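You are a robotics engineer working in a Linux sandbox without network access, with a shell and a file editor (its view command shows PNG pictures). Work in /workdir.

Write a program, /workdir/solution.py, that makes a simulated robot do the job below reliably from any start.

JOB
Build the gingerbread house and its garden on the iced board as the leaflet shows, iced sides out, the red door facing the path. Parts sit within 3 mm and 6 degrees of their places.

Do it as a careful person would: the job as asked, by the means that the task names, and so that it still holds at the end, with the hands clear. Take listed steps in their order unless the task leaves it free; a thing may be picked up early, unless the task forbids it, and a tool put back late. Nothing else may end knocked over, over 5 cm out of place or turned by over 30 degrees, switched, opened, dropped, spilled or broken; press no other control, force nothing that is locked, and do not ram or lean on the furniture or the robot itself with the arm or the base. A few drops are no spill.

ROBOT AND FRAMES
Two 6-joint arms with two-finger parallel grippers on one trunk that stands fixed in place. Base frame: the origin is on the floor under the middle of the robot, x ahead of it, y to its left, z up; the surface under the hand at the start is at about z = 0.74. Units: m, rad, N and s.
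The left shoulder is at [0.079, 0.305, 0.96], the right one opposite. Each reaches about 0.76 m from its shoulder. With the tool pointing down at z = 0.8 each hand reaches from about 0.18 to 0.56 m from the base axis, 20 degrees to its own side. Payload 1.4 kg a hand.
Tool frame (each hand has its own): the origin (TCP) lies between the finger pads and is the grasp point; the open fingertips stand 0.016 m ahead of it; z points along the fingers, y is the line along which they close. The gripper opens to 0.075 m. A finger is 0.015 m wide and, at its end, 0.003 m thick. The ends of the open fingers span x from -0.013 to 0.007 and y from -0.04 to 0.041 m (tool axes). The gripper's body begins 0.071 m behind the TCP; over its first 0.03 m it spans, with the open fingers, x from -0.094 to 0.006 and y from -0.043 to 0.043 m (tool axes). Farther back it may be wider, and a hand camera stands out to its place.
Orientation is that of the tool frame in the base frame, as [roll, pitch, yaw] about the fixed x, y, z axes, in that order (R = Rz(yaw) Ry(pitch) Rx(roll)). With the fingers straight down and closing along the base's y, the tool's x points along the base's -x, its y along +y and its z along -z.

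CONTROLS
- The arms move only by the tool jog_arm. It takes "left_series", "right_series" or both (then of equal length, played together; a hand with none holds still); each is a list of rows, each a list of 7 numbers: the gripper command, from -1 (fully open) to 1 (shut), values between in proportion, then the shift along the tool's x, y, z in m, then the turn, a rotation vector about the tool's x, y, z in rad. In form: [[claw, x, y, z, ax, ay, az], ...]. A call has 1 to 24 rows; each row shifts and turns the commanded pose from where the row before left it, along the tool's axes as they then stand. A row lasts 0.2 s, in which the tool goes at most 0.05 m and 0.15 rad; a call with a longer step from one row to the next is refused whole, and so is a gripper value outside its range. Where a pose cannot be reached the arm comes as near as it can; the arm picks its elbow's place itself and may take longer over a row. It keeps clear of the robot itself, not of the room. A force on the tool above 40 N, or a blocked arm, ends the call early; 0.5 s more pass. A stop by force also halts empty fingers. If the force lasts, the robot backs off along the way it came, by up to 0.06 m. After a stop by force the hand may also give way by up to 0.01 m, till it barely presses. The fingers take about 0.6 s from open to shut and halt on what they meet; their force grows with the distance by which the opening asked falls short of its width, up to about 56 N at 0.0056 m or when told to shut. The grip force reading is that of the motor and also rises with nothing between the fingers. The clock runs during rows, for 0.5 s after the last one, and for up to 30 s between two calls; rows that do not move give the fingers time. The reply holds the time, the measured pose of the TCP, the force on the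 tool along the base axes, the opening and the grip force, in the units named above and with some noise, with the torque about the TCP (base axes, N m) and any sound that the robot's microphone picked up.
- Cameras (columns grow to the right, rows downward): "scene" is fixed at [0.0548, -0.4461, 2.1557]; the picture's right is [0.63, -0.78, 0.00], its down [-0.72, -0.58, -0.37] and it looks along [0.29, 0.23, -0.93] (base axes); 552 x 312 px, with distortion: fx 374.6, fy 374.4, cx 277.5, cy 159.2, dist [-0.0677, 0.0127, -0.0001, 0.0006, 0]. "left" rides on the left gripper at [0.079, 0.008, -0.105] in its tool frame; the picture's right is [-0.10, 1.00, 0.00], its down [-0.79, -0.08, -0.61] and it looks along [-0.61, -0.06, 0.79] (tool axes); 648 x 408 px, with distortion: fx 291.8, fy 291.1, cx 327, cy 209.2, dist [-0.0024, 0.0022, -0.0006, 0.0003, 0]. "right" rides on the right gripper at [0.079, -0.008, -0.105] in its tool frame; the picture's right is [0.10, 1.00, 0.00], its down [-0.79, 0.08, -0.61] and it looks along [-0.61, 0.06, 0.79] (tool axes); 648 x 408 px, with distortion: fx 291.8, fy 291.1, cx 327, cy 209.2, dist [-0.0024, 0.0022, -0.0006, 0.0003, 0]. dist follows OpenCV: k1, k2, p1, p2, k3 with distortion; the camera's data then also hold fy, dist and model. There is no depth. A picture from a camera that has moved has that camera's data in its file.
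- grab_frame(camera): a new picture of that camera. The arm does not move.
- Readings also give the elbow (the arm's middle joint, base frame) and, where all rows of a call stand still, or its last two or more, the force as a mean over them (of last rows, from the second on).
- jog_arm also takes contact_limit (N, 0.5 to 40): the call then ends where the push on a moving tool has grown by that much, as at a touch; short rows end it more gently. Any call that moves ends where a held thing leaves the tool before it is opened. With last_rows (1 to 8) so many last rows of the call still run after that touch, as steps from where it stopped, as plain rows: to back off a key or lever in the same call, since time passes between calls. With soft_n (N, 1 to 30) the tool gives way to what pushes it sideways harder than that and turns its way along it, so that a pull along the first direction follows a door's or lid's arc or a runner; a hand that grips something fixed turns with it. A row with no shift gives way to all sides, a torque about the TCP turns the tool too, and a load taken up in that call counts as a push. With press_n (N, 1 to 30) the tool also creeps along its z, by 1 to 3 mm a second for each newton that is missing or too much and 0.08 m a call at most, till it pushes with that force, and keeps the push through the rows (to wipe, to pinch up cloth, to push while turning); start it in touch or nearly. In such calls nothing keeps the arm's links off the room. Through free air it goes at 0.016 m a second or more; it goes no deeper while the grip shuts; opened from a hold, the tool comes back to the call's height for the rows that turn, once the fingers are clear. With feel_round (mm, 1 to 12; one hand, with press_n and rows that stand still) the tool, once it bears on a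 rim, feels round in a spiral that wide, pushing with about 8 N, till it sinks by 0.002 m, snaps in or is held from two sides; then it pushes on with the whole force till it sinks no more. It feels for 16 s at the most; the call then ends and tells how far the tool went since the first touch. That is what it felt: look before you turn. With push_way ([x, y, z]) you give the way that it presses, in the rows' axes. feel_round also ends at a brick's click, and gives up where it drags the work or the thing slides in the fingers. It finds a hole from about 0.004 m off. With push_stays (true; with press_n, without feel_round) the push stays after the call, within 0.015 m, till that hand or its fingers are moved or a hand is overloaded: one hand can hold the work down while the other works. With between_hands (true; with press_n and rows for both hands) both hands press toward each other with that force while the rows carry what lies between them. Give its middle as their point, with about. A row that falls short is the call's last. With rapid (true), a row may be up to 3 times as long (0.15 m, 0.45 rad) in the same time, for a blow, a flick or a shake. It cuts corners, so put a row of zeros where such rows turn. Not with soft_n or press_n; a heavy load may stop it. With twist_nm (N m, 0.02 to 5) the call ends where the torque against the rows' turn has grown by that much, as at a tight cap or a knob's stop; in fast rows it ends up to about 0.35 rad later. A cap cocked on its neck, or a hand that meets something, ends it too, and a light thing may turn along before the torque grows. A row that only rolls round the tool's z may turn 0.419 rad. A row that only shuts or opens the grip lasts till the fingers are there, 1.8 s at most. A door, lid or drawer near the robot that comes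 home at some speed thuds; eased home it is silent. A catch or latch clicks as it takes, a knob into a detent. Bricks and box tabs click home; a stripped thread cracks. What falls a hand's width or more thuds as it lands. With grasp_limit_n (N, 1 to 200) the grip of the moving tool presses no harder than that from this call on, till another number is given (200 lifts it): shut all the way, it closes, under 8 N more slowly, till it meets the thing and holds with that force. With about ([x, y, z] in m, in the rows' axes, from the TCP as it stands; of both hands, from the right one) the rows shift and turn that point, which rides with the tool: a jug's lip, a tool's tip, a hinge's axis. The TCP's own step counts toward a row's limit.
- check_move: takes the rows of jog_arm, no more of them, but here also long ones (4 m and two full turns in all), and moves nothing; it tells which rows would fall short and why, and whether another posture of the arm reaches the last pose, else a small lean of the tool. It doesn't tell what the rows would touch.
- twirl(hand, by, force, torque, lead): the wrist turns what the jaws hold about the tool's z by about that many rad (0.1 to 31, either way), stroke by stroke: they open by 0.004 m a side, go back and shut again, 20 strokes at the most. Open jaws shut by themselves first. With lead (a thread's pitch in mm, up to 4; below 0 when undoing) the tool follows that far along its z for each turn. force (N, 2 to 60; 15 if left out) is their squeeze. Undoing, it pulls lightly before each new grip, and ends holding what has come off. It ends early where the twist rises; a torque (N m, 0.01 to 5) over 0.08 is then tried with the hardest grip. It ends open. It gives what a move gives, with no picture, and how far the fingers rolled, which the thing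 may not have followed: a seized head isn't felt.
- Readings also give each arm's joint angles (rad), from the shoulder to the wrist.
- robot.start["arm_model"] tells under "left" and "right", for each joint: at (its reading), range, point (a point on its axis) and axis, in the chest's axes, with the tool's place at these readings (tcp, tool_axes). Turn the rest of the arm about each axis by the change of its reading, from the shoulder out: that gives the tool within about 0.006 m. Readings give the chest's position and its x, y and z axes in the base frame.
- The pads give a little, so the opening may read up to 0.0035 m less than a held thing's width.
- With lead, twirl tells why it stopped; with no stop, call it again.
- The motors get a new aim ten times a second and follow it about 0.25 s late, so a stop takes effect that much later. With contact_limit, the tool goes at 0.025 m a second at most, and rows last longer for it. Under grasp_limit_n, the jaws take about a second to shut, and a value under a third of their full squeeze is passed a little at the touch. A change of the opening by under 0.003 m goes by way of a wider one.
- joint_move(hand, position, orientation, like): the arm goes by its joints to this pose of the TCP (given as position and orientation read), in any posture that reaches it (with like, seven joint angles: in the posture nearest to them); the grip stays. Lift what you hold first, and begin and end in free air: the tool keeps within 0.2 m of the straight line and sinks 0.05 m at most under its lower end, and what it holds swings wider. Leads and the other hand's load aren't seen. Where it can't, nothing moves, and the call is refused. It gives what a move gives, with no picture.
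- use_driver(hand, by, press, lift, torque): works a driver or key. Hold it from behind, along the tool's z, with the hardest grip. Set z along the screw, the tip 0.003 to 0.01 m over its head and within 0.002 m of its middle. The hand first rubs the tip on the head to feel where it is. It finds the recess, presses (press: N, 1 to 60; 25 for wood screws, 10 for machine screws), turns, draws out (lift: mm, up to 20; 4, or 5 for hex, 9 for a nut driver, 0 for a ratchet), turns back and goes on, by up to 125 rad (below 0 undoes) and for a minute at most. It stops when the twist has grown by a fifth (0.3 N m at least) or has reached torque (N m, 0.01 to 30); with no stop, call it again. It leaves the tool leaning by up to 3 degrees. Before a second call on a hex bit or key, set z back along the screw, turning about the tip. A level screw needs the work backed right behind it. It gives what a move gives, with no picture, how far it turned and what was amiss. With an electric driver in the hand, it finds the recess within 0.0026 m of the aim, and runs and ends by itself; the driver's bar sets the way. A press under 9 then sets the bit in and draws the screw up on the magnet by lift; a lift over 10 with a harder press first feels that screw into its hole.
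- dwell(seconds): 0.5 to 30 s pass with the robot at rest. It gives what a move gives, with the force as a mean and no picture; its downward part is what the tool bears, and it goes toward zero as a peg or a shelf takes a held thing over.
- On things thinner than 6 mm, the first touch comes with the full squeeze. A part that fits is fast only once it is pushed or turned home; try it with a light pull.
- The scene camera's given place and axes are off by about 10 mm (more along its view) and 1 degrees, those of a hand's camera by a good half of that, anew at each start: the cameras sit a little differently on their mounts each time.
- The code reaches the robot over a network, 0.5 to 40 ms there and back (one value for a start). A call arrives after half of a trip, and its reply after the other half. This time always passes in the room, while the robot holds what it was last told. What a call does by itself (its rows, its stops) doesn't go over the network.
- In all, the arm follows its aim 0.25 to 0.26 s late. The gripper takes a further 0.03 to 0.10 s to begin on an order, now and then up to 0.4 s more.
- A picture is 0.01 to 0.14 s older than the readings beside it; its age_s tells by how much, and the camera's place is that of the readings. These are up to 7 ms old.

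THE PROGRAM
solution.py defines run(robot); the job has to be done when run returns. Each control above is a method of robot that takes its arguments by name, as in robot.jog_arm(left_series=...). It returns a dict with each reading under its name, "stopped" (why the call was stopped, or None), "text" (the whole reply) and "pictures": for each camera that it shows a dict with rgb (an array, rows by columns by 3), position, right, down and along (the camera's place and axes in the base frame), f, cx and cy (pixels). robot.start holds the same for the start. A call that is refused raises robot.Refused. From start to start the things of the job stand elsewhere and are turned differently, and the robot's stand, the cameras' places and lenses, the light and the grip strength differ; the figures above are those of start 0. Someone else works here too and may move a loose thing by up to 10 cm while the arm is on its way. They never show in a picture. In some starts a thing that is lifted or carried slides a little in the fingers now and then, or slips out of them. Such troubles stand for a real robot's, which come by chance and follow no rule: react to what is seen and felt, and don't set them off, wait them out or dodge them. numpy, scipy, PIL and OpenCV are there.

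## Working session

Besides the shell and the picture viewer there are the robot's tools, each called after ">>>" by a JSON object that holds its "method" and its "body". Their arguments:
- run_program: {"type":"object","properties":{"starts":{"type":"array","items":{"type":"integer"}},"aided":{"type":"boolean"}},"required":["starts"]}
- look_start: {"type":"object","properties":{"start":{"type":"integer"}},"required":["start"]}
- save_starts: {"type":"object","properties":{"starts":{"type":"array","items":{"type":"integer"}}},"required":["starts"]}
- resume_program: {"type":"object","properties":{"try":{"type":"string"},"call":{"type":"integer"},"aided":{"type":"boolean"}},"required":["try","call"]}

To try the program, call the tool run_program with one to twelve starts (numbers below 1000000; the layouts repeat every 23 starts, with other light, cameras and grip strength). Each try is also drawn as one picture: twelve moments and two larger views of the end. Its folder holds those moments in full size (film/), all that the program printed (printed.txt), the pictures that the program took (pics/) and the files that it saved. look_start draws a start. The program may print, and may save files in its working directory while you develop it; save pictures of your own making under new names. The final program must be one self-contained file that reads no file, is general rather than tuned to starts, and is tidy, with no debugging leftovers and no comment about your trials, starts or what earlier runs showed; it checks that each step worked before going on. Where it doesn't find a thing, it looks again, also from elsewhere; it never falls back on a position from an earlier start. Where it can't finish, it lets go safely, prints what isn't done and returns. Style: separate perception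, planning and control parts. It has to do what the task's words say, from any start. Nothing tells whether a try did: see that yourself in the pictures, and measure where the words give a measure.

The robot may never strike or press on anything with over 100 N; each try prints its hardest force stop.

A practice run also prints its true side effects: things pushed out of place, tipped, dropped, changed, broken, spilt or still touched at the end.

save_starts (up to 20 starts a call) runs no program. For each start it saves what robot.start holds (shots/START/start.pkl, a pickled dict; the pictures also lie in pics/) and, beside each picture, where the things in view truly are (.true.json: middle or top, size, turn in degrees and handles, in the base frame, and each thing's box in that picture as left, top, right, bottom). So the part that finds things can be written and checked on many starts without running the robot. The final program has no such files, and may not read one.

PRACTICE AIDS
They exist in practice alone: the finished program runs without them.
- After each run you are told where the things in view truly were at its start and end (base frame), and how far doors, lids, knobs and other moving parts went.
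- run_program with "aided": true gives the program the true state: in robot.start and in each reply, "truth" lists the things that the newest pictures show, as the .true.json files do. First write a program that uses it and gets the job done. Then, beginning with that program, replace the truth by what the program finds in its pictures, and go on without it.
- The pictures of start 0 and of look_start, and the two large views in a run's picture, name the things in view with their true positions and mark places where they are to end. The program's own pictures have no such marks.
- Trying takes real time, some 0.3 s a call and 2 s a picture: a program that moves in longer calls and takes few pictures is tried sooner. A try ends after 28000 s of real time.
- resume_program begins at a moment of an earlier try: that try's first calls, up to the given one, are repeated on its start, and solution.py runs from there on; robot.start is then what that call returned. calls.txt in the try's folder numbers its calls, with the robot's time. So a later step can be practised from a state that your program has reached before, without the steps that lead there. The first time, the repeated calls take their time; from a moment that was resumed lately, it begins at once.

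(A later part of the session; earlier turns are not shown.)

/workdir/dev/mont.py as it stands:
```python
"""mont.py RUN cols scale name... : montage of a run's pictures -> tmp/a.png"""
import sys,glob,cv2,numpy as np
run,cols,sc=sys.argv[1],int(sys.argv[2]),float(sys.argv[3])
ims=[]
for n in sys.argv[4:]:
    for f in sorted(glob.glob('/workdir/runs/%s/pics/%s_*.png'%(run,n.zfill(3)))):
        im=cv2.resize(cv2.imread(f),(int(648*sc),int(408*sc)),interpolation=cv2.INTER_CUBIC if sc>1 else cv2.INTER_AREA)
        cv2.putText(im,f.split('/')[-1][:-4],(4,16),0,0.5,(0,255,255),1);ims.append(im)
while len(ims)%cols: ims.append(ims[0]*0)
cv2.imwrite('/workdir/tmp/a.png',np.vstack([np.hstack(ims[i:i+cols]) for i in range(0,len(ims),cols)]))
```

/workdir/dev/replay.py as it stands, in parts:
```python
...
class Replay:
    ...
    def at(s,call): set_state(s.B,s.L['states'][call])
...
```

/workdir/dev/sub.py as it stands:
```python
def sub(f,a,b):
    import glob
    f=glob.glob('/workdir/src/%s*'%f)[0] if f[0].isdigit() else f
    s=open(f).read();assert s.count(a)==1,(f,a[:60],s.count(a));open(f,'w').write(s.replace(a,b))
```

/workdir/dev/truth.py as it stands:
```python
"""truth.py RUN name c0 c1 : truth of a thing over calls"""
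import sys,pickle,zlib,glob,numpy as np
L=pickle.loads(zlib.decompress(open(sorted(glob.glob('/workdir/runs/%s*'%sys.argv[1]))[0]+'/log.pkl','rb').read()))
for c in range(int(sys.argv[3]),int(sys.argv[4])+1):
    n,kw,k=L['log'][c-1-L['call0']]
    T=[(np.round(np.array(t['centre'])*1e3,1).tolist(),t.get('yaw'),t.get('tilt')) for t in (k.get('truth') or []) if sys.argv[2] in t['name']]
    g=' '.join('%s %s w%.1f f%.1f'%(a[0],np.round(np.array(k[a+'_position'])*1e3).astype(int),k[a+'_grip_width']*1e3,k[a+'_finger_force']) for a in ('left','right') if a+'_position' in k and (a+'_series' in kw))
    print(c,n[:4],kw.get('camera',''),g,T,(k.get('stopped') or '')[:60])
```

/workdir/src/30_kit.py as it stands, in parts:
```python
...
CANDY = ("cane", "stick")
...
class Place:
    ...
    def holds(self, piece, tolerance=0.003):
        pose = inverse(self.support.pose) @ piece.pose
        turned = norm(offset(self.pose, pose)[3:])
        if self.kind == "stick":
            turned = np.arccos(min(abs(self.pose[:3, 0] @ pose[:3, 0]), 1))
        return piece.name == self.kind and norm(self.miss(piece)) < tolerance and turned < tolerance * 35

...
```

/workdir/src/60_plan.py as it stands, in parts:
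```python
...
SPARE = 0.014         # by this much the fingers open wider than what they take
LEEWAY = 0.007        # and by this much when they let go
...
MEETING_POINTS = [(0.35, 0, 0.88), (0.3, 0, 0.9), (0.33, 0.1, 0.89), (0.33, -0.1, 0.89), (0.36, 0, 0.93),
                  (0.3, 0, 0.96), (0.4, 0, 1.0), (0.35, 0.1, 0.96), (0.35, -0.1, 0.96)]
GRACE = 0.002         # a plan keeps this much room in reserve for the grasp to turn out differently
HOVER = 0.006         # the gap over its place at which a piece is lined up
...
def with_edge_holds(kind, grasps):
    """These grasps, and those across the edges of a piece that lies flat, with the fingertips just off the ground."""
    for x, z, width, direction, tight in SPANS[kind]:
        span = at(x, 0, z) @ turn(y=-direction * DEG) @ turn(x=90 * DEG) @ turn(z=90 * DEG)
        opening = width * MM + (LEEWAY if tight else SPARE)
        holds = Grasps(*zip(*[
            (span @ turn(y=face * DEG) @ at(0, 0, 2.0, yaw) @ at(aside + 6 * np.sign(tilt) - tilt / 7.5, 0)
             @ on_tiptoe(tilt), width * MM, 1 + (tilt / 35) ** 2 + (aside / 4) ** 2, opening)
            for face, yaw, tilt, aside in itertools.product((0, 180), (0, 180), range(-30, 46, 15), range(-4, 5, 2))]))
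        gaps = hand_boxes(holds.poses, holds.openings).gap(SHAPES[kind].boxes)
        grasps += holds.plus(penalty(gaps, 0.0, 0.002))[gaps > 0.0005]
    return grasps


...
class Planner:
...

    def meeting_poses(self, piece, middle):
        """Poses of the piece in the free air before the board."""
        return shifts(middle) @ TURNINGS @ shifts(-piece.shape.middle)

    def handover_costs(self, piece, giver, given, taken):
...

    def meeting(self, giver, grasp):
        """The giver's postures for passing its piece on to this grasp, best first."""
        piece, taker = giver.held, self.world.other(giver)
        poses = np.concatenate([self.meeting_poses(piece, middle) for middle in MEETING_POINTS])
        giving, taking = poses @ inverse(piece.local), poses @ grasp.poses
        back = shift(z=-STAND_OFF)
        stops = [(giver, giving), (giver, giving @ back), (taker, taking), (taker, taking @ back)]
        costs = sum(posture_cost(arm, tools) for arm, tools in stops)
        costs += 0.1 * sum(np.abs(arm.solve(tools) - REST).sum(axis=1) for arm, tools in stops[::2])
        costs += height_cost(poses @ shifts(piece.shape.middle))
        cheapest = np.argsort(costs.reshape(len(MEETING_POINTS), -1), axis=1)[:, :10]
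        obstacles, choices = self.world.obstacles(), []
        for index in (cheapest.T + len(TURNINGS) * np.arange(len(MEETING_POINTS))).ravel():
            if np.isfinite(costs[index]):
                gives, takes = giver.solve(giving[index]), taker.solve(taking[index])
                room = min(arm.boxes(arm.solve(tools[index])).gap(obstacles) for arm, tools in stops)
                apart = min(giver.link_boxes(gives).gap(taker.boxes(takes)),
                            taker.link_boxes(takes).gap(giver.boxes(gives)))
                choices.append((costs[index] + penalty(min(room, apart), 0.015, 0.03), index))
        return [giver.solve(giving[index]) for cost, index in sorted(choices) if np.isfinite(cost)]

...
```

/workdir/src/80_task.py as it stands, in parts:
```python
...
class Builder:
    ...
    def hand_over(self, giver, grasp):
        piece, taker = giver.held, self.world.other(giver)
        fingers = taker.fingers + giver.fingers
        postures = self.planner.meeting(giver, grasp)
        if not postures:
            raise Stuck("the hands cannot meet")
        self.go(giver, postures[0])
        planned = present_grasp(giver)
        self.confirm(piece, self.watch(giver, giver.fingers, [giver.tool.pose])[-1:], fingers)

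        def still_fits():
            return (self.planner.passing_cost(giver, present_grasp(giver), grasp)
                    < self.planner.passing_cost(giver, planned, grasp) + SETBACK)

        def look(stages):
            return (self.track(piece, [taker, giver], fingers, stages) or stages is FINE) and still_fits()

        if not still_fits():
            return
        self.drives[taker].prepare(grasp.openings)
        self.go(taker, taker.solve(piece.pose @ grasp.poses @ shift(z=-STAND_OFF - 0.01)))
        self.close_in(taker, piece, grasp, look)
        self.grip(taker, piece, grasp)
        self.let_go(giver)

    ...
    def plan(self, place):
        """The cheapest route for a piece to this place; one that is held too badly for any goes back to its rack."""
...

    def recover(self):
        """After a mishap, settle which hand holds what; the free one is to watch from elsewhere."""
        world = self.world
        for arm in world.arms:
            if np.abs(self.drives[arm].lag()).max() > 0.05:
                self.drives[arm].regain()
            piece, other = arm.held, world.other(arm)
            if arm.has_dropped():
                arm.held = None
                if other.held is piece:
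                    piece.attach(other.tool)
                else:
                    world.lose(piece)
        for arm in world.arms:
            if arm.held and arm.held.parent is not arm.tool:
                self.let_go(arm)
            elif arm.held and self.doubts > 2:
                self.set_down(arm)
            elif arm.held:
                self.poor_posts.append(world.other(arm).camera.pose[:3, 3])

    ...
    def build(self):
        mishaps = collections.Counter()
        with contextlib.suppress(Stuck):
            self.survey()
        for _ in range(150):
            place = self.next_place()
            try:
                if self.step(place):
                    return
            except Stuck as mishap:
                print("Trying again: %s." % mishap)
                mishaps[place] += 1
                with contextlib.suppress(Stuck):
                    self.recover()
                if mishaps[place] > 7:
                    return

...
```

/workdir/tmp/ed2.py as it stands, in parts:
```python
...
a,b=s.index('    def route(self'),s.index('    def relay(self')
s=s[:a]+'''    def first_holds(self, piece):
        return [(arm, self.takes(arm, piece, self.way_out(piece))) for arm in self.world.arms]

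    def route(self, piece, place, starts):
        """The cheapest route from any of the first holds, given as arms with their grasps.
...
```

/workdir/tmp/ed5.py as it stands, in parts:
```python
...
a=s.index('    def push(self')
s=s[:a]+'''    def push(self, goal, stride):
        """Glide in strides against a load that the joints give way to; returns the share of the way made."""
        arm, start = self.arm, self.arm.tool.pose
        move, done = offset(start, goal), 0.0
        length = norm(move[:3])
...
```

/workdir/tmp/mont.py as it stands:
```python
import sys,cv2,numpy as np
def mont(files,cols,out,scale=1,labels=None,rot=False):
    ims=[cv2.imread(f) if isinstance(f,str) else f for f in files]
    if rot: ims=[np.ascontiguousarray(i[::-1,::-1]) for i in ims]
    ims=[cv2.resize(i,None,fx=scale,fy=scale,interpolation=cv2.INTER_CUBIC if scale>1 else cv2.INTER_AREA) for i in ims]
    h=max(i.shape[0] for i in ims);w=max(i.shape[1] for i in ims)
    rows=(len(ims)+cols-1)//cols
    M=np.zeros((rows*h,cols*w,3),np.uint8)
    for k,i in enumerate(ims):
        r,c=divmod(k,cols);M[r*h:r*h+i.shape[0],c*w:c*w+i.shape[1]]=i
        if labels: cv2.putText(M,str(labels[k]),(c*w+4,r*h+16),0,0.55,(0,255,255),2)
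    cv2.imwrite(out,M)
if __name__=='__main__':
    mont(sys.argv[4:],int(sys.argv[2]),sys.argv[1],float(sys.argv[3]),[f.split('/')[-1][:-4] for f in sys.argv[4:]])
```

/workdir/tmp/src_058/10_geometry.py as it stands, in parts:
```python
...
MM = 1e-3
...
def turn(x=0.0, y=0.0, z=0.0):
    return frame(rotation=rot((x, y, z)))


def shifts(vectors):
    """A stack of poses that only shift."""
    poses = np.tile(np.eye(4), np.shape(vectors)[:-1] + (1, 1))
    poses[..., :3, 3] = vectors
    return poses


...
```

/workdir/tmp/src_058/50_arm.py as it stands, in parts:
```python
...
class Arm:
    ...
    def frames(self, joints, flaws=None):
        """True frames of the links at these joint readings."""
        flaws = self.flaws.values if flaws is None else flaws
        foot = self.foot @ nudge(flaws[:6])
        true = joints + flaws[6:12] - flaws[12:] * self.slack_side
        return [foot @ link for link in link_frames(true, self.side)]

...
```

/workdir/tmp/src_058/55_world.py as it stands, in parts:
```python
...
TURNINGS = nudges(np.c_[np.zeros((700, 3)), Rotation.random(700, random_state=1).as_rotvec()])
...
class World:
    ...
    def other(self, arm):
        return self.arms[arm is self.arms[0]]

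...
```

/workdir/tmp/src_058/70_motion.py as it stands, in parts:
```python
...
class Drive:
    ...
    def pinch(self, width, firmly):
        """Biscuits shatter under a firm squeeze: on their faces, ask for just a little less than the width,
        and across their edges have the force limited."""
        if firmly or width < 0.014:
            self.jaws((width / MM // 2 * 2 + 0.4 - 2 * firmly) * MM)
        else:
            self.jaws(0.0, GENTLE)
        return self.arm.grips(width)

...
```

```bash
cd /workdir && cat dev/pic.py | head -30; python3 dev/calls.py 059_start17 120 130 | cut -c1-150; python3 dev/truth.py 059_start17 tall 120 130 | cut -c1-200; head -30 runs/059_start17/notes.txt | grep -E "DROP|RESULT|FOUND"
```

```text
"""pic.py RUN cols scale call[:cam][:x0,y0,x1,y1] ... -> tmp/a.png ; calls are hook call numbers"""
import os
if os.path.exists("/workdir/tmp/a.png"): os.remove("/workdir/tmp/a.png")
import sys,glob,json,cv2,numpy as np,re
sys.path.insert(0,'/workdir/tmp')
from mont import mont
import pickle,zlib
def pics_of(run):
    d=sorted(glob.glob('/workdir/runs/%s*'%run))[0]
    L=pickle.loads(zlib.decompress(open(d+'/log.pkl','rb').read()))
    fs=[f for f in sorted(glob.glob(d+'/pics/*.png'),key=lambda f:int(f.split('/')[-1].split('_')[0])) if not f.split('/')[-1].startswith('000_')]
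    calls=[(i+1+L['call0'],kw['camera']) for i,(n,kw,k) in enumerate(L['log']) if n=='grab_frame']
    fs=fs[len(fs)-len(calls):] if calls else []
    P={c:f for (c,cam),f in zip(calls,fs)}
    for (c,cam),f in zip(calls,fs): assert cam in f,(c,cam,f)
    return d,L,P
if __name__=='__main__':
    d,L,P=pics_of(sys.argv[1]);ims=[];lab=[]
    for a in sys.argv[4:]:
        p=a.split(':');f=P[int(p[0])];I=cv2.imread(f)
        if 'scene' not in f: I=np.ascontiguousarray(I[::-1,::-1])
        if len(p)>1: x0,y0,x1,y1=map(int,p[1].split(','));I=I[y0:y1,x0:x1]
        ims.append(I);lab.append(p[0]+f.split('_')[-1][0])
    mont(ims,int(sys.argv[2]),'/workdir/tmp/a.png',float(sys.argv[3]),lab)
120 pic l; 121 pic r; 122 l n9 at 511 -12 831 by 0 0 -32 lag -1 -1 -9 F -1 1 0 w6.9/4.5
123 pic l; 124 pic r; 125 l n7 at 513 -13 827 by 1 -1 -4 lag -2 1 -20 F -1 1 4 w6.9/5.3
126 pic l; 127 pic r; 128 l n4 at 514 -10 832 by 1 3 5 lag 3 1 10 F 1 -1 0 w6.9/4.5
129 l n7 at 515 -13 827 by 2 -3 -5 lag -4 4 -20 F 0 -1 4 w6.9/4.3
130 pic l; 
120 grab left  [([510.0, -13.0, 850.0], -90.0, 1)] 
121 grab right  [([510.0, -13.0, 850.0], -90.0, 1)] 
122 jog_  l [511 -12 831] w6.9 f4.5 [([510.0, -12.0, 818.0], -90.0, 1)] 
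123 grab left  [([510.0, -12.0, 818.0], -90.0, 1)] 
124 grab right  [([510.0, -12.0, 818.0], -90.0, 1)] 
125 jog_  l [513 -13 827] w6.9 f5.3 [([511.0, -14.0, 814.0], -90.0, 0)] 
126 grab left  [([511.0, -14.0, 814.0], -90.0, 0)] 
127 grab right  [([511.0, -14.0, 814.0], -90.0, 0)] 
128 jog_  l [514 -10 832] w6.9 f4.5 [([510.0, -12.0, 818.0], -90.0, 1)] 
129 jog_  l [515 -13 827] w6.9 f4.3 [([513.0, -14.0, 814.0], -90.0, 0)] 
130 grab left  [([513.0, -14.0, 814.0], -90.0, 0)] 
DROP call 46 wall from [ 0.55 -0.01  0.89]
RESULT wall CRASH calls 36 mishaps 1
DROP call 65 tall tree from [ 0.51 -0.02  0.84]
FOUND call 79 tall tree at [0.52 0.04 0.78] ny -0.00 on board stray
```

```bash
cd /workdir && python3 - <<'E'
import subprocess,cv2,numpy as np
ims=[]
for run,cs in (('059_start17',['126','127']),('059_start18',['199','200']),('059_start21',['354','355'])):
    for c in cs:
        r=subprocess.run(['python3','dev/pic.py',run,'1','1',c],capture_output=True,text=True)
        if r.returncode: print(run,c,r.stderr[-100:]);continue
        ims.append(cv2.imread('tmp/a.png'))
h=min(i.shape[0] for i in ims);w=min(i.shape[1] for i in ims)
ims=[i[:h,:w] for i in ims]
while len(ims)%2: ims.append(0*ims[0])
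cv2.imwrite('tmp/b.png',np.vstack([np.hstack(ims[i:i+2]) for i in range(0,len(ims),2)]))
E
```

```text
059_start18 199 >
    p=a.split(':');f=P[int(p[0])];I=cv2.imread(f)
                     ~^^^^^^^^^^^
KeyError: 199

059_start18 200 >
    p=a.split(':');f=P[int(p[0])];I=cv2.imread(f)
                     ~^^^^^^^^^^^
KeyError: 200
```

View /workdir/tmp/b.png

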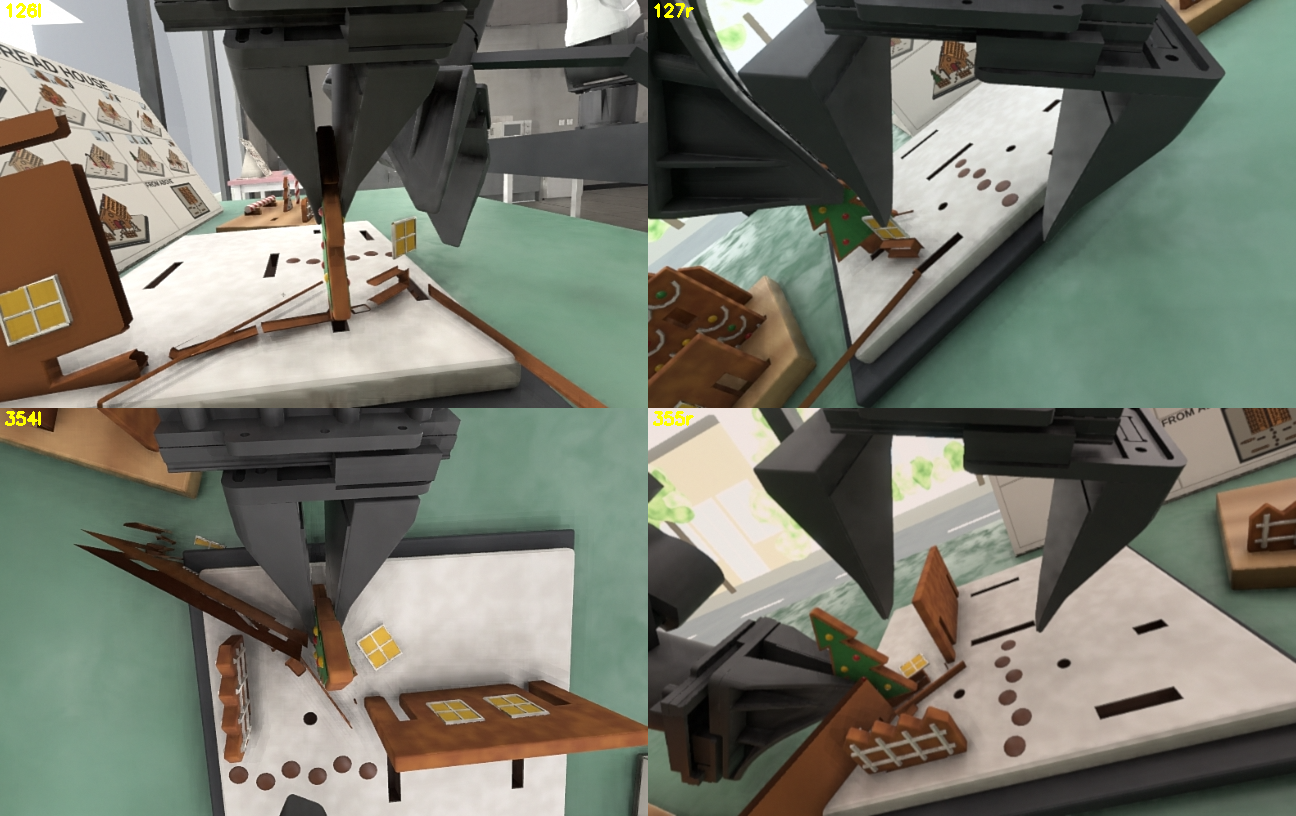

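```bash
cd /workdir && cp -r src tmp/src_059 && grep -n "TURNINGS" src/*.py && cat dev/sub.py && cat src/62_paths.py
```

```text
src/55_world.py:19:TURNINGS = nudges(np.c_[np.zeros((700, 3)), Rotation.random(700, random_state=1).as_rotvec()])
src/55_world.py:265:        for turnings, rise in ((flat, 0.0), (upright, 0.0), (TURNINGS, 0.0), (TURNINGS, 0.05)):
src/60_plan.py:248:        return shifts(middle) @ TURNINGS @ shifts(-piece.shape.middle)
src/60_plan.py:325:        for index in (cheapest.T + len(TURNINGS) * np.arange(len(MEETING_POINTS))).ravel():
src/62_paths.py:148:    tools = (shifts(spots)[:, None] @ TURNINGS[TURNINGS[:, 2, 2] < -0.4]).reshape(-1, 4, 4)
def sub(f,a,b):
    import glob
    f=glob.glob('/workdir/src/%s*'%f)[0] if f[0].isdigit() else f
    s=open(f).read();assert s.count(a)==1,(f,a[:60],s.count(a));open(f,'w').write(s.replace(a,b))


class Stuck(Exception):
    """A step did not work out."""


REST = np.array([-0.25, -0.3, 1.5, 1.45, np.pi / 2, -0.25])
HAND_SPOTS = np.array([(0, 0, 0.03, 1), (0.09, 0, -0.11, 1), (-0.09, 0, -0.08, 1)])


def detours(arm, joints):
    """Postures near the given one, from which the hand has more room."""
    tool = arm.frames(joints)[-1]
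    inward = (arm.foot - tool)[:3, 3] * (1, 1, 0)
    up, back, inward = np.array([0, 0, 1.0]), -tool[:3, 2], inward / norm(inward)
    aside = np.cross(up, inward)
    steps = [0.04 * up, 0.04 * back, 0.09 * up, 0.09 * back, 0.06 * up + 0.03 * inward,
             0.13 * up + 0.07 * inward, 0.06 * up + 0.1 * inward, 0.07 * (up + back), 0.15 * up,
             0.07 * up + 0.04 * (inward + aside), 0.07 * up + 0.04 * (inward - aside),
             0.02 * up + 0.05 * inward, 0.03 * (up + inward + aside), 0.03 * (up + inward - aside)]
    postures = arm.solve(shifts(np.array(steps)) @ tool)
    return list(postures[margin(postures) > min(margin(joints) - 0.02, 0.03)])


def look_out(world, arm, tool, support):
    """A posture over a tool pose, high enough to miss these things even if they were moved."""
    top = max(apply(body.pose, body.shape.corners)[:, 2].max() for body in world.on(support))
    layer = Boxes(shift(0.5, 0, top - 0.2)[None], np.array([(0.6, 1.0, 0.2)]))
    joints = arm.solve(tool)
    postures = np.array([joints] + detours(arm, joints))
    moved = np.linalg.norm(arm.frames(postures)[-1][:, :3, 3] - tool[:3, 3], axis=1)
    merit = (np.minimum(arm.boxes(postures).gap(layer), 0.012) - 0.05 * moved
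             + np.minimum(arm.boxes(postures).gap(world.obstacles()), 0.015)
             + 0.1 * np.minimum(margin(postures), 0.05))
    return postures[merit.argmax()]


def joint_line(a, b, step):
    return np.linspace(a, b, int(np.abs(b - a).max() / step) + 2)


def find_path(world, arm, goal, least_gap=0.003):
    """Postures to pass on the way to the goal, with as little time near things as can be; or None."""
    obstacles, ends = world.around(arm), np.array([arm.joints, goal])
    end_gaps, end_points = arm.boxes(ends).gap(obstacles), arm.frames(ends)[-1][:, :3, 3]
    leaving, arriving = ([tuple(posture) for posture in [end] + detours(arm, end)] for end in ends)
    halfways = [REST, (ends[0] + REST) / 2, (goal + REST) / 2] + [np.r_[end[0], REST[1:5], goal[5]] for end in ends]

    @functools.lru_cache(maxsize=None)
    def risk(a, b):
        line = joint_line(np.array(a), np.array(b), 0.035)
        gaps, tools = arm.boxes(line).gap(obstacles), arm.frames(line)[-1]
        travelled = np.linalg.norm(tools[:, None, :3, 3] - end_points, axis=2)
        wanted = np.minimum((end_gaps - 0.3 * np.abs(end_gaps) + 0.05 * travelled).min(axis=1), 0.008)
        if np.any(gaps < np.minimum(wanted, least_gap)):
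            return np.inf
        steps = np.linalg.norm(np.diff(tools[:, :3] @ HAND_SPOTS.T, axis=0), axis=1).max(axis=1)
        danger = 60 * (np.exp(-np.maximum(gaps, 0) / 0.008) - np.exp(-5))
        if arm.held:
            danger += 0.4 * height_cost(tools)
        return steps @ (danger[1:] + danger[:-1]) + 20 * np.any(gaps < wanted)

    trails = []
    for first, last, halfway in itertools.product(leaving, arriving, [None] + halfways):
        trail = [first, last] if halfway is None else [first, tuple(halfway), last]
        length = np.abs(np.diff([leaving[0]] + trail + [arriving[0]], axis=0)).max(axis=1)
        trails.append((risk(leaving[0], first) + risk(last, arriving[0]) + np.sum(length + 0.1 * (length > 0)), trail))
    least, best = np.inf, None
    for cost, trail in sorted(trails):
        if cost + 0.2 >= least:
            break
        for a, b in zip(trail, trail[1:]):
            cost += risk(a, b) if cost < least else 0
        if cost < least:
            least, best = cost, [np.array(posture) for posture in trail + [arriving[0]]]
    return best


def looking_at(arm, point, distances, off_centre):
    """Tool poses from which the hand's camera sees a point past the fingers."""
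    draws = np.random.default_rng(0).uniform(-1, 1, (6, 4000))
    azimuth, height, below, aside, roll = (np.array([0, 39, 11, 0, 0])[:, None] + draws[:5] * np.array(
        [180, 31, 0.5 * off_centre, off_centre, 60])[:, None]) * DEG
    distance = np.interp(draws[5], (-1, 1), distances)
    level = frame(rotation=[[0, 0, 1], [1, 0, 0], [0, 1, 0]])
    cameras = (shifts(point) @ turns(2, azimuth) @ turns(1, height) @ level
               @ shifts(np.outer(distance, (0, 0, -1))) @ turns(2, roll) @ turns(0, -below) @ turns(1, aside))
    return cameras @ inverse(arm.camera.local)


def overviews(world, arm, spot, distance, count=3):
    """Easy postures, high over the table, from which the hand sees a spot from different sides."""
    tools = looking_at(arm, spot, (distance, distance + 0.09), 8)
    postures = arm.solve(tools)
    eyes = (tools @ arm.camera.local)[:, :3, 3]
    rank = (0.3 * np.abs(postures - REST).sum(axis=1) - np.minimum(margin(postures), 0.4)
            + 3 * np.linalg.norm(eyes - spot, axis=1))
    rank[(tools[:, 2, 3] < 0.92) | (margin(postures) < 0.05)] = np.inf
    able = np.flatnonzero(np.isfinite(rank))
    if len(able):
        rank[able[arm.boxes(postures[able]).gap(world.obstacles()) < 0.02]] = np.inf
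    chosen = []
    while len(chosen) < count and np.isfinite(rank).any():
        chosen.append(rank.argmin())
        rank[np.linalg.norm(eyes - eyes[chosen[-1]], axis=1) < 0.12] = np.inf
    return list(postures[chosen])


def sharpness(world, arm, piece, reference):
    """What the arm's picture would tell of the piece's pose relative to the reference bodies."""
    edges = Edges(arm.sight.but(bodies=world.bodies()), [piece] + reference, 2)
    spreads = [np.linalg.inv(4 * edges.information(bodies, piece.pose) + np.diag(np.repeat(sigma, 3) ** -2.0))
               for bodies, sigma in (([piece], (0.01, 0.1)), (reference, (0.002, 0.005)))]
    return np.linalg.inv(spreads[0] + spreads[1] * bool(reference))


def viewpoint(world, arm, piece, reference, spots, keep_out, known, avoid):
    """Postures from which the arm sees where the given spots of a piece are, best first."""
    point = apply(piece.pose, spots.mean(axis=0))
    postures = np.r_[arm.joints[None], arm.solve(looking_at(arm, point, (0.16, 0.36), 22))]
    postures = postures[margin(postures) > 0.1]
    gaps = np.minimum(arm.boxes(postures).gap(world.obstacles()), arm.boxes(postures).gap(keep_out) - 0.01)
    postures = postures[gaps > 0.02]
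    eyes = (arm.frames(postures)[-1] @ arm.camera.local)[:, :3, 3]
    effort = 0.1 * np.abs(postures - arm.joints).max(axis=1) + 0.1 / margin(postures)
    effort[np.all(postures == arm.joints, axis=1)] = 0
    for eye in avoid:
        effort += 5 * (np.linalg.norm(eyes - eye, axis=1) < 0.07)
    levers = np.vstack([np.c_[np.eye(3), np.cross(np.eye(3), spot).T] for spot in spots])

    def blur(information):
        return np.sqrt(np.trace(levers @ np.linalg.inv(information) @ levers.T) / len(spots))

    rank, choices = effort + 4 * np.linalg.norm(eyes - point, axis=1), []
    for _ in range(min(36, len(postures))):
        index = rank.argmin()
        with arm.supposed(postures[index]):
            remaining = blur(known + sharpness(world, arm, piece, reference))
        if remaining < 0.85 * blur(known):
            choices.append((remaining * (1 + 0.4 * effort[index]), index))
        rank += 1.2 * np.exp(-np.sum((eyes - eyes[index]) ** 2, axis=1) / 0.05 ** 2)
    return [postures[index] for _, index in sorted(choices)]


def resting_spots(world, arm):
    """Postures in which the held piece all but touches a free spot of the table, best first."""
    spots = np.array([(x, y * arm.side, 0) for x in (0.27, 0.33, 0.4) for y in (0.05, 0.15, 0.25, 0.35, 0.5)])
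    tools = (shifts(spots)[:, None] @ TURNINGS[TURNINGS[:, 2, 2] < -0.4]).reshape(-1, 4, 4)
    poses = tools @ arm.held.local
    tools[:, 2, 3] = TABLE_Z + 0.005 - (poses[:, 2, :3] @ arm.held.shape.corners.T + poses[:, 2, 3:]).min(axis=1)
    postures = arm.solve(tools)
    postures = postures[margin(postures) > 0.1]
    things = Boxes.join([body.boxes() for body in world.things() if body is not arm.held])
    gaps = np.minimum(arm.boxes(postures).gap(things), 4 * arm.boxes(postures, load=False).gap(FURNITURE))
    return postures[np.argsort(-gaps)[:3]]


def opening_to_leave(world, arm):
    """The opening at which the fingers are drawn back with the most room to all sides."""
    obstacles = world.around(arm)
    openings = np.minimum(arm.width + np.array([LEEWAY, 0.01, 0.014, 0.018, 0.024, 0.03]), FULL_OPENING)
    tools = arm.tool.pose @ shifts(np.outer(np.linspace(0, STAND_OFF, 6), (0, 0, -1)))
    gaps = [finger_boxes(tools, opening).gap(obstacles, 0.012) for opening in openings]
    return openings[np.argmax(np.min(gaps, axis=1) + 0.3 * np.mean(gaps, axis=1))]
```

```bash
cd /workdir && cat > tmp/e1.py <<'E'
exec(open('/workdir/dev/sub.py').read())
sub('60','''    def meeting(self, giver, grasp):
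        """The giver's postures for passing its piece on to this grasp, best first."""
        piece, taker = giver.held, self.world.other(giver)
        poses = np.concatenate([self.meeting_poses(piece, middle) for middle in MEETING_POINTS])
''','''    def meeting(self, giver, grasp, askew):
        """The giver's postures for passing its piece on to this grasp, best first."""
        piece, taker = giver.held, self.world.other(giver)
        poses = np.concatenate([self.meeting_poses(piece, middle, askew) for middle in MEETING_POINTS])
''')
sub('60','''    def meeting_poses(self, piece, middle):
        """Poses of the piece in the free air before the board."""
        return shifts(middle) @ TURNINGS @ shifts(-piece.shape.middle)
''','''    def meeting_poses(self, piece, middle, askew=0.0):
        """Poses of the piece in the free air before the board; each angle askew gives other ones."""
        return shifts(middle) @ turn(x=askew) @ TURNINGS @ shifts(-piece.shape.middle)
''')
sub('80','''        postures = self.planner.meeting(giver, grasp)
        if not postures:
''','''        postures = next(filter(None, (self.planner.meeting(giver, grasp, askew) for askew in range(6))), None)
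        if not postures:
''')
sub('60','''width * MM, 1 + (tilt / 35) ** 2 + (aside / 4) ** 2, opening)''','''width * MM, cost + (tilt / 35) ** 2 + (aside / 4) ** 2, opening)''')
sub('60','''        opening = width * MM + (LEEWAY if tight else SPARE)
''','''        opening = width * MM + (LEEWAY if tight else SPARE)
        cost = 4 if width * MM < NARROW and kind not in CANDY else 1
''')
sub('60','''GRACE = 0.002 ''','''NARROW = 0.014        # a biscuit is held only lightly where it is narrower than this
GRACE = 0.002 ''')
sub('70','if firmly or width < 0.014:','if firmly or width < NARROW:')
E
python3 tmp/e1.py && cat > tmp/w1.py <<'E'
exec(open('/workdir/dev/replay.py').read())
R=Replay('059_start14');R.at(53);B=R.B;W=R.W;P=B.planner
giver=next(a for a in W.arms if a.held);piece=giver.held;place=next(p for p in W.places if p.kind=='cane')
r=B.plan(place);grasp=r.holds[1][1]
for k in range(8):
    t=time.time();ps=P.meeting(giver,grasp,k);print(k,len(ps),[round(float(giver.frames(p)[-1][2,3]),3) for p in ps[:3]],round(time.time()-t,2))
E
python3 tmp/w1.py
```

```text
0 0 [] 0.03
1 1 [1.012] 0.03
2 4 [0.894, 0.973, 0.995] 0.08
3 2 [0.893, 1.011] 0.02
4 7 [0.891, 0.941, 0.971] 0.06
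5 5 [0.892, 0.912, 0.892] 0.08
6 0 [] 0.03
7 2 [0.97, 0.97] 0.04
```

```bash
cd /workdir && cat > tmp/e2.py <<'E'
exec(open('/workdir/dev/sub.py').read())
sub('80','''    def recover(self):
        """After a mishap, settle which hand holds what; the free one is to watch from elsewhere."""
''','''    def recover(self, afresh=False):
        """After a mishap, settle which hand holds what; the free one is to watch from elsewhere.

        A piece with which nothing works is set down, to be taken afresh."""
''')
sub('80','elif arm.held and self.doubts > 2:','elif arm.held and (afresh or self.doubts > 2):')
sub('80','''                    self.recover()
                if mishaps[place] > 7:
''','''                    self.recover(afresh=mishaps[place] % 6 == 0)
                if mishaps[place] > 11:
''')
E
python3 tmp/e2.py; for d in runs/058_start*; do echo "== $d $(grep -c . $d/notes.txt)"; grep -E "Trying|UNPLACED|SLID|REJ|!!" $d/notes.txt | grep -v -E "heard: (click|thud)" | cut -c1-170; done | head -70
```

```text
== runs/058_start113 76
REJ   fit3 R 0s: leaflet 126/0.43 | leaflet 19.2/81
REJ   fit4 R 0s: leaflet 129/0.44 | leaflet 16.1/82
REJ   fit5 R 0s: leaflet 120/0.21 | scene camera 0.9/2, leaflet 26.7/30
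REJ   fit12 R 12s: leaflet 128/0.38 | leaflet 21.8/74
REJ   fit13 R 12s: leaflet 126/0.39 | leaflet 24.1/74
REJ   fit14 R 12s: leaflet 129/0.25 | leaflet 9.0/102
   SLID fit33 [-3  0 -2 -1 65  1]
REJ   fit54 N 182r: panel rack 365/0.62, roof 52/0.63, roof 145/0.07 | roof 0.0/33
   SLID fit77 [  -2   -2    0 -109   -1   68]
== runs/058_start114 70
   SLID fit37 [-2  0  3 12 -4 11]
   SLID fit83 [ -1  -1   1 -49  -1  35]
 s477(-1.8 -0.1 17.3) p478(-1.7 0.7 10.4)F4 s480(-2.1 1.3 11.4) p482(-0.6 -0.6 7.3)F6 p483(-1.3 -0.1 6.3)F6   SLID fit177 [ 1  0  5 21 16 21]
== runs/058_start115 91
  !! call 150 left hand out of reach, approached as far as the arm can: row 15 (row 15: the arm would meet the robot's body; short by 0.014 m and 0.052 rad)
Trying again: the left arm cannot get there.
   SLID fit50 [ -2   0   1   1 -77   0]
 s182(-4.2 -1.6 11.2) p183(2.5 -0.5 10.8)F3   SLID fit52 [  0   0   1   0 -76   1]
REJ   fit109 N 346r: panel rack 307/0.56, roof 53/0.32, roof 137/0.51 | right hand 0.8/1, panel rack 1.5/5
REJ   fit118 N 390l: panel rack 472/0.58, roof 218/0.40 | left hand 1.4/2, panel rack 2.2/2
REJ   fit121 F 400l: panel rack 442/0.51, roof 177/0.44 | panel rack 1.0/1
Trying again: the left hand does not get round the roof.
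   SLID fit195 [  3   0 -11  -3  40   1]
== runs/058_start116 115
Trying again: the left hand does not get round the window gable.
REJ   fit133 F 359r: garden rack 246/0.31, tall tree 309/0.05, small tree 172/0.82, fence 24/0.50, cane 186/0.74, cane 73/0.85, stick 299/0.64 | garden rack 0.9/3
Trying again: the right hand does not get round the stick.
   SLID fit206 [   3    0    2   -7 -119   -4]
   SLID fit216 [   7    0   22 3063    6 -652]
   SLID fit245 [    3     0     4 -2713    10  1581]
 s665(1.8 3.2 15.6) p666(2.9 -0.0 9.6)F3 s668(1.8 0.5 10.0) p670(-2.0 4.5 11.3)F5 s672(-1.3 5.9 11.0) p674(-2.0 0.7 9.7)F5 s676(-0.6 2.0 11.1) p678(-2.3 2.4 9.6)F4 s680(0
Trying again: the tall tree cannot be made out in the fingers.
 s828(-1.1 4.2 21.1) p829(0.4 3.1 11.2)F5 s831(-0.3 3.9 11.8) p833(0.5 3.1 6.3)F5 p834(-1.0 4.8 4.4)F5   SLID fit363 [ 0  0  8  6 -8  3]
 s972(0.6 4.5 22.4) p973(3.0 1.8 11.3)F3 s975(1.8 2.7 11.8) p977(-0.5 4.1 11.7)F4 s979(-1.2 5.4 11.8) p981(2.5 -0.3 4.9)F2 p982(1.9 0.2 3.2)F4   SLID fit429 [   2    0   
  !! call 990 right hand out of reach, approached as far as the arm can: row 1 (row 1: joint 4 at its end (1 is at the shoulder); short by 0.021 m and 0.017 rad)
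Trying again: the right arm cannot get there.
== runs/058_start117 68
   SLID fit16 [ -1   0   3  -6  13 -12]
   SLID fit102 [ -1   1   1  81  -4 -44]
== runs/058_start118 128
   SLID fit100 [  1   1   0  74  -2 -67]
Trying again: no way to bring the right fence to its place.
 s862(-0.4 0.1 19.7)Trying again: no way to bring the right fence to its place.
 s873(-0.7 2.0 18.1) p874(0.1 -0.0 9.4)F5 s876(-0.3 0.6 10.0) p878(-0.2 1.1 11.0)F4 s880(-1.5 1.6 11.5) p882(-0.6 0.3 10.6)F4 s884(-0.6 1.3 11.4) p886(0.4 -1.4 4.3)F1 p88
 s953(-0.7 2.3 19.2) p954(0.0 -0.3 9.3)F4 s956(-0.3 0.5 9.7) p958(0.4 -0.4 4.0)F4 p959(0.4 -0.2 3.7)F6 s961(0.4 0.5 3.6) p963(0.8 -0.2 3.1)F5 s965(-0.2 0.4 3.6) p967(0.0 
 s1102(0.3 -0.9 16.6) p1103(0.4 -0.7 3.7)F1 p1104(0.9 -0.1 3.1)F5 s1106(0.2 -0.1 3.8) p1108(-0.1 -0.6 3.4)F5 s1110(-0.2 -0.3 3.9) p1112(0.3 0.2 3.5)F5 s1114(-0.2 0.5 3.9)
 s1225(0.2 0.8 19.6)Trying again: no way to bring the right fence to its place.
 s1235(-1.4 0.7 19.1) p1236(-1.8 1.8 11.6)F5 s1238(-2.2 2.6 11.9) p1240(-0.0 -2.5 11.0)F4 s1242(-0.8 -1.9 11.7) p1244(-0.9 2.1 11.5)F4 s1246(-1.1 2.6 11.8) p1248(0.3 -0.3
 s1315(-0.6 2.1 19.2) p1316(-0.1 0.8 10.7)F4 s1318(-0.8 1.5 11.3) p1320(0.5 -2.5 11.1)F6 s1322(0.2 -1.7 11.8) p1324(0.1 -0.2 5.6)F1 p1325(0.1 -0.2 5.0)F6 s1327(-0.2 0.2 5
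== runs/058_start119 93
   SLID fit26 [ -4   0  -3   4 -41  -3]
Trying again: the wall sticks.
REJ   fit55 N 205r: panel rack 270/0.15, roof 184/0.81, roof 733/0.09, wall 77/0.79, wall 129/0.13 | right hand 1.8/5, wall 1.1/23, panel rack 4.5/5
REJ   fit101 F 356l: panel rack 481/0.54, roof 330/0.35 | panel rack 0.9/1
Trying again: the left hand does not get round the roof.
   SLID fit157 [-1  0  4 44 -6 10]
REJ   fit213 N 672l:  | 
   SLID fit217 [ 0  0  1  9 67  5]
   SLID fit245 [ -6   0 -14   1 520   2]
== runs/058_start120 79
   SLID fit16 [ -2   0   5  -5 -19  -9]
   SLID fit19 [-2  0  3 -6 10 -9]
REJ   fit129 N 331r 332l: stick 370/0.63, board 166/0.61, window gable 85/0.89, roof 1383/0.95, roof 553/0.89, wall 14/0.86 | left hand 0.9/2, stick 2.8/53
Trying again: the stick cannot be made out in the fingers.
   SLID fit130 [  -3    4    1  245   59 -222]
== runs/058_start121 81
REJ   fit3 R 0s: leaflet 135/0.39 | leaflet 15.8/108
REJ   fit4 R 0s: leaflet 140/0.36 | leaflet 27.1/170
REJ   fit5 R 0s: leaflet 137/0.38 | leaflet 17.8/138
```

```bash
cd /workdir && cat src/55_world.py
```

```text
# ============================================================================
# The world: what is believed to be where, and how pictures correct it
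# ============================================================================

FACING = turn(z=-90 * DEG)
FURNITURE = Boxes(np.array([shift(0.6, 0, TABLE_Z - 0.2), shift(0.0, 0, 0.775), shift(0, 0, 1.3)]),
                  np.array([(0.7, 1.2, 0.2), (0.15, 0.42, 0.11), (0.06, 0.06, 0.5)]))
ON_TABLE = np.array([0.05, 0.05, 0.0007, 0.002, 0.002, 0.12])
SEATED = np.array([0.0007, 0.0004, 0.0006, 0.012, 0.006, 0.008])
TIPPED = np.array([0.0003, 0.0003, 0, 0.04, 0, 0])
IN_HAND = np.array([0.002, 0.0008, 0.002, 0.025, 0.04, 0.025])    # in the tool's axes
CREEP = np.array([0.0006, 0.00015, 0.0006, 0.005, 0.02, 0.005])
SLIDE = np.array([0.009, 0.0005, 0.009, 0.02, 0.25, 0.02])
SWIVELS = shift(z=0.006) @ turns(1, np.array([-0.3, -0.15, 0.15, 0.3])) @ shift(z=-0.006)  # round the pads
ROLLS = {"stick": np.array([0, 0, 0, 0.4, 0, 0]), "cane": np.array([0, 0, 0, 0, 0, 0.12])}
STRAY = np.array([0.005, 0.005, 0.005, 0.1, 0.1, 0.1])
TURNINGS = nudges(np.c_[np.zeros((700, 3)), Rotation.random(700, random_state=1).as_rotvec()])
YAWS = turns(2, np.arange(0, 360, 10) * DEG)
UNSEEN = Boxes(shift(0.55, 0, 0.78)[None], np.array([(0.3, 0.75, 0.1)]))  # where things not yet found may be


class World:
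    def __init__(self, start):
        self.belief = Belief()
        self.arms = [Arm(name, start, self.belief) for name in SIDES]
        self.overhead = Body("scene camera", local=read_camera(start["pictures"]["scene"]))
        self.belief.doubt(self.overhead, (0.008, 0.008, 0.015, 0.015, 0.015, 0.015))
        self.board = Body("board", board_shape(), local=shift(0.5, 0, BOARD_Z) @ FACING)
        self.leaflet = Body("leaflet", leaflet_shape(),
                            local=shift(0.7, 0, TABLE_Z) @ FACING @ turn(x=-27 * DEG))
        self.racks = [Body(name, rack_shape(name), local=shift(0.5, 0, RACK_Z) @ FACING) for name in RACKS]
        self.pieces = [Body(kind, SHAPES[kind], rack, seat)
                       for rack in self.racks for kind, seat in RACKS[rack.name]]
        self.homes = {piece: Place(piece.parent, piece.name, piece.name, piece.local) for piece in self.pieces}
        self.stands = {}  # where each piece was last taken from
        self.strays = set()  # the pieces that are neither in a place nor in a hand
        self.places = leaflet_steps(self.board)
        self.unknown = [self.board, self.leaflet] + self.racks
        for piece in self.pieces:
            self.belief.doubt(piece, SEATED)

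    def other(self, arm):
        return self.arms[arm is self.arms[0]]

    def on(self, support):
        """A thing and the pieces that it carries."""
        return [support] + [piece for piece in self.pieces if piece.parent is support]

    def things(self):
        return [body for body in [self.board, self.leaflet] + self.racks + self.pieces
                if not any(body.rides_on(missing) for missing in self.unknown)]

    def limbs(self):
        return [body for arm in self.arms for body in arm.bodies()]

    def bodies(self):
        return self.things() + self.limbs()

    def obstacles(self, without=()):
        """All that stands on the table."""
        held = [arm.held for arm in self.arms]
        boxes = [body.boxes() for body in self.things() if body not in held and body not in without]
        return Boxes.join([FURNITURE] + boxes + [UNSEEN] * any(
            body in self.unknown for body in [self.board] + self.racks))

    def around(self, arm):
        return Boxes.join([self.obstacles(), self.other(arm).boxes()])

    def bedded(self, shape, poses, least=-np.inf):
        """The poses lifted, by no less than least, to where a piece rests on the table, the board or a rack."""
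        points = patches(shape)[0][::3] @ poses[:, :3, :3].transpose(0, 2, 1) + poses[:, None, :3, 3]
        ground, tops = Boxes.join([body.boxes() for body in [self.board] + self.racks]), TABLE_Z
        for pose, half in zip(ground.poses, ground.halves):
            if half[0] > 0.05:
                over = (np.abs((points - pose[:3, 3]) @ pose[:3, :2]) < half[:2]).all(axis=2)
                tops = np.maximum(tops, over * (pose[2, 3] + half[2]))
        return shifts(np.outer(np.maximum((tops - points[..., 2]).max(axis=1), least), (0, 0, 1))) @ poses

    def jostle(self, piece, sigma, pivot=None):
        """A piece has been handled: it is known only this well, and a round one may have rolled."""
        self.belief.doubt(piece, sigma, pivot)
        self.belief.loosen(piece, ROLLS.get(piece.name, np.zeros(6)))

    def rattle(self, piece):
        """A piece may have tipped or rolled as far as its slot lets it."""
        self.belief.loosen(piece, ROLLS.get(piece.name, TIPPED))

    def sway(self, angle=0.012):
        """The house has been touched: its gables may have tipped in their slots, taking the rest along."""
        steps = {}
        for place in self.places:
            if place.piece is not None and place.kind in HOUSE:
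                height, foot, pose = HOUSE[place.kind], shifts(place.pose[:3, 3] - (0, 0, 0.005)), place.piece.local
                move = shift(y=angle * height) if height else foot @ turn(x=-angle) @ inverse(foot)
                steps[place.piece] = offset(pose, move @ pose)
        if steps:
            self.belief.loosen_together(steps)

    def swayed(self, place):
        """By how much the gables have tipped away from the robot, where a wall or a roof is to meet them."""
        if place.kind not in ("wall", "roof") or place.support is not self.board:
            return 0.0
        spot = (0, 0, HOUSE[place.kind])
        return sum((apply(gable.piece.local, spot) - apply(gable.pose, spot))[1]
                   for gable in self.places if "gable" in gable.kind and gable.piece) / 2

    def claim(self, piece):
        """Note the place that a piece has been found in, or else what it has come to rest on."""
        self.strays.add(piece)
        for support in self.racks + [self.board]:
            if piece.boxes().gap(support.boxes()) < 0.004:
                piece.attach(support)
        for place in self.places + [self.homes[piece]]:
            if place.piece in (None, piece) and place.bears(piece):
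                self.strays.discard(piece)
                place.piece = piece
                piece.attach(place.support)
            elif place.piece is piece:
                place.piece = None

    def lose(self, piece):
        piece.attach(None)
        if piece not in self.unknown:
            self.unknown.append(piece)
        for place in self.places:
            if place.piece is piece:
                place.piece = None


class Eyes:
    """Takes pictures and fits the world to them."""

    def __init__(self, robot, world):
        self.robot, self.world, self.belief = robot, world, world.belief

    def view(self, arm=None):
        name = arm.name if arm else "scene"
        picture = self.robot.grab_frame(camera=name)["pictures"][name]
        if arm:
            arm.take_picture(picture)
        return View(picture, arm.camera if arm else self.world.overhead, self.world.bodies())

    def kept(self, view):
        """The view in a form that stays good when the arms move on."""
        return view.but(camera=Body("", parent=Body(""), local=view.camera.pose),
                        limbs=[Body(body.name, body.shape, local=body.pose) for body in self.world.limbs()])

    def renewed(self, views):
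        return [view.but(bodies=self.world.things() + (view.limbs or self.world.limbs())) for view in views]

    def fit(self, views, wanted, stages):
        return Fit(self.belief, self.renewed(views), wanted, stages)

    def match(self, views, wanted, judged, stages, share=0.5, edges=25):
        """Fit the wanted bodies; adopt the result if the judged ones agree with the views."""
        fit = self.fit(views, wanted, stages)
        count, found = fit.agreement(judged)
        if count >= edges and found >= share:
            fit.accept()
            return True
        return False

    def surprises(self, views, piece, closely=False):
        return [Surprise(view, piece, closely) for view in self.renewed(views)]

    def choose(self, views, piece, others, guesses, sigma, pivot, beat, share):
        """Adopt the best of the fits that start from these poses of a piece, if it is good."""
        home, covariance, merits = piece.local, self.belief.covariance.copy(), []

        def suppose(pose):
            piece.put(pose)
            self.world.jostle(piece, sigma, pivot)

        for pose in guesses:
            suppose(pose)
            merits.append(self.fit(views, [piece] + others, NORMAL).merit([piece]))
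        if max(merits) > beat:
            suppose(guesses[np.argmax(merits)])
            if self.match(views, [piece] + others, [piece], NORMAL, share):
                return True
        piece.local, self.belief.covariance = home, covariance
        return False

    def has_slid(self, views, piece, others, plain, pivot, likely=(), possible=()):
        """Look for a piece elsewhere in its plane, and adopt a pose that does clearly better than the plain fit."""
        def vary(pose, draws):
            return pivot @ nudges(draws * SLIDE / 4) @ inverse(pivot) @ pose

        slid = np.array([*vary(piece.pose, 4 * np.random.default_rng(0).standard_normal((2000, 6))), *possible])
        guesses = [*likely, *(pivot @ SWIVELS @ inverse(pivot) @ piece.pose),
                   *hunt(self.surprises(views, piece), piece.shape, slid, vary)]
        beat = max(plain.merit([piece]), 0) + 0.12 * plain.agreement([piece])[0] + 8
        return self.choose(views, piece, others, guesses, IN_HAND, pivot, beat, 0.65)

    def track(self, views, piece, others, stages, possible=()):
        """Measure a held piece, which may have slid, along with other bodies; tell whether it was made out."""
        tool = piece.parent.pose
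        self.belief.loosen(piece, CREEP, tool)
        plain = self.fit(views, [piece] + others, stages)
        count, found = plain.agreement([piece])
        doubtful = found < (0.78 if stages is NORMAL else 0.68)
        if doubtful and self.has_slid(views, piece, others, plain, tool, (), possible if found < 0.5 else ()):
            return True
        if found > 0.45 or others and plain.agreement(others)[1] > 0.6:
            plain.accept()
        return count >= 25 and found >= 0.5

    def review(self, views):
        """Measure all that is built; returns how well each piece in sight agrees with the views."""
        built = self.world.on(self.world.board)
        self.world.sway(0.02)
        for piece in built[1:]:
            self.belief.loosen(piece, SEATED)
        fit = self.fit(views, built, NORMAL)
        count, found = fit.agreement(built[:1])
        if count < 80 or found < 0.5:
            return {}
        fit.accept()
        agreements = {piece: fit.agreement([piece]) for piece in built[1:]}
        shares = {piece: found for piece, (count, found) in agreements.items() if count >= 50}
        for place in self.world.places:
            piece = place.piece
            if shares.get(piece, 1) < 0.75 and self.has_slid(
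                    views, piece, [], fit, piece.pose @ shifts(piece.shape.middle), place.likely_poses()):
                shares[piece] = 0.75
        return shares

    def calibrate(self, arm, view):
        """Where the hand's camera sits, from the fingers that it sees."""
        given = arm.camera.local
        for x, y in itertools.product((0, -0.009, 0.009), repeat=2):
            arm.camera.local = given @ shift(x, y)
            if self.match([view], arm.fingers, arm.fingers, ROUGH, 0.62):
                return True
        arm.camera.local = given
        return False

    def find(self, view, body, share=0.45):
        """Search the table for the board, the leaflet or a rack."""
        world, home = self.world, body.local
        if body not in world.unknown:
            world.unknown.append(body)
        members = world.on(body)
        body.local = frame(home[:3, 3], rot((0, 0, -np.pi / 2 - heading(home))) @ home[:3, :3])
        ground = Ground(view.but(bodies=world.bodies()), 0.005)
        radius = 0.36 if body is world.leaflet else 0.22
        world.unknown.remove(body)
        for likeness, pose in ground.candidates(body, members, radius, np.arange(-60, 61, 7.5) * DEG):
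            body.local = pose
            self.belief.doubt(body, (0.05, 0.05, 0.02, 0.05, 0.1, 0.1) if body is world.leaflet else ON_TABLE)
            if likeness > 0.4 and self.match([view], members, members, ROUGH, share, 80):
                return True
        body.local = home
        world.unknown.append(body)
        return False

    def landings(self, surprises, shape, blob, eye):
        """The likeliest poses of a fallen piece that hides this point from the eye: lying, standing or on others."""
        rng, back, middle = np.random.default_rng(0), eye - blob, shifts(shape.middle)
        rolls = np.arange(0, 360, 30) if shape is SHAPES["stick"] else np.array([-90, 90])
        flat, upright = ((YAWS[:, None] @ turns(0, angles * DEG)).reshape(-1, 4, 4)
                         for angles in (rolls, np.array([-60, -30, 0, 30, 60])))
        for turnings, rise in ((flat, 0.0), (upright, 0.0), (TURNINGS, 0.0), (TURNINGS, 0.05)):
            def rested(poses):
                return self.world.bedded(shape, poses, -np.inf if rise == 0 else 0.0)

            def vary(pose, draws):
                return rested(pose @ middle @ nudges(1.5 * STRAY * draws) @ inverse(middle))

            size = (4000 // len(turnings), len(turnings))
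            middles = blob + rng.normal(0, (0.01, 0.01, 0), size + (3,)) + rng.uniform(0, (0, 0, rise), size + (3,))
            poses = rested((shifts(middles) @ turnings @ inverse(middle)).reshape(-1, 4, 4))
            heights = (poses @ middle)[:, 2, 3] - blob[2]
            poses = rested(shifts(np.outer(heights, back / back[2] * (1, 1, 0))) @ poses)
            yield from hunt(surprises, shape, poses, vary, 2)

    def find_stray(self, views, piece, spot):
        """Search the views for a piece that lies, leans or stands somewhere near a spot."""
        world, surprises, home = self.world, self.surprises(views, piece, True), self.world.homes[piece]
        guesses = [piece.pose, home.support.pose @ home.pose, world.stands.get(piece, piece.pose)] + [
            pose for place in world.places if place.kind == piece.name and place.piece is None
            for pose in place.likely_poses()]
        sights = []
        for view, surprise in zip(views, surprises):
            sights += [(blob, view.camera.pose[:3, 3]) for blob in surprise.blobs(piece.shape, spot)
                       if all(norm(blob - other) > 0.02 for other, _ in sights)]
        for blob, eye in sights[:3]:
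            guesses += self.landings(surprises, piece.shape, blob, eye)
        world.unknown.remove(piece)
        if self.choose(views, piece, [], guesses, STRAY / 2, None, 25, 0.6):
            world.jostle(piece, STRAY / 2)
            world.claim(piece)
            return True
        world.unknown.append(piece)
        return False
```

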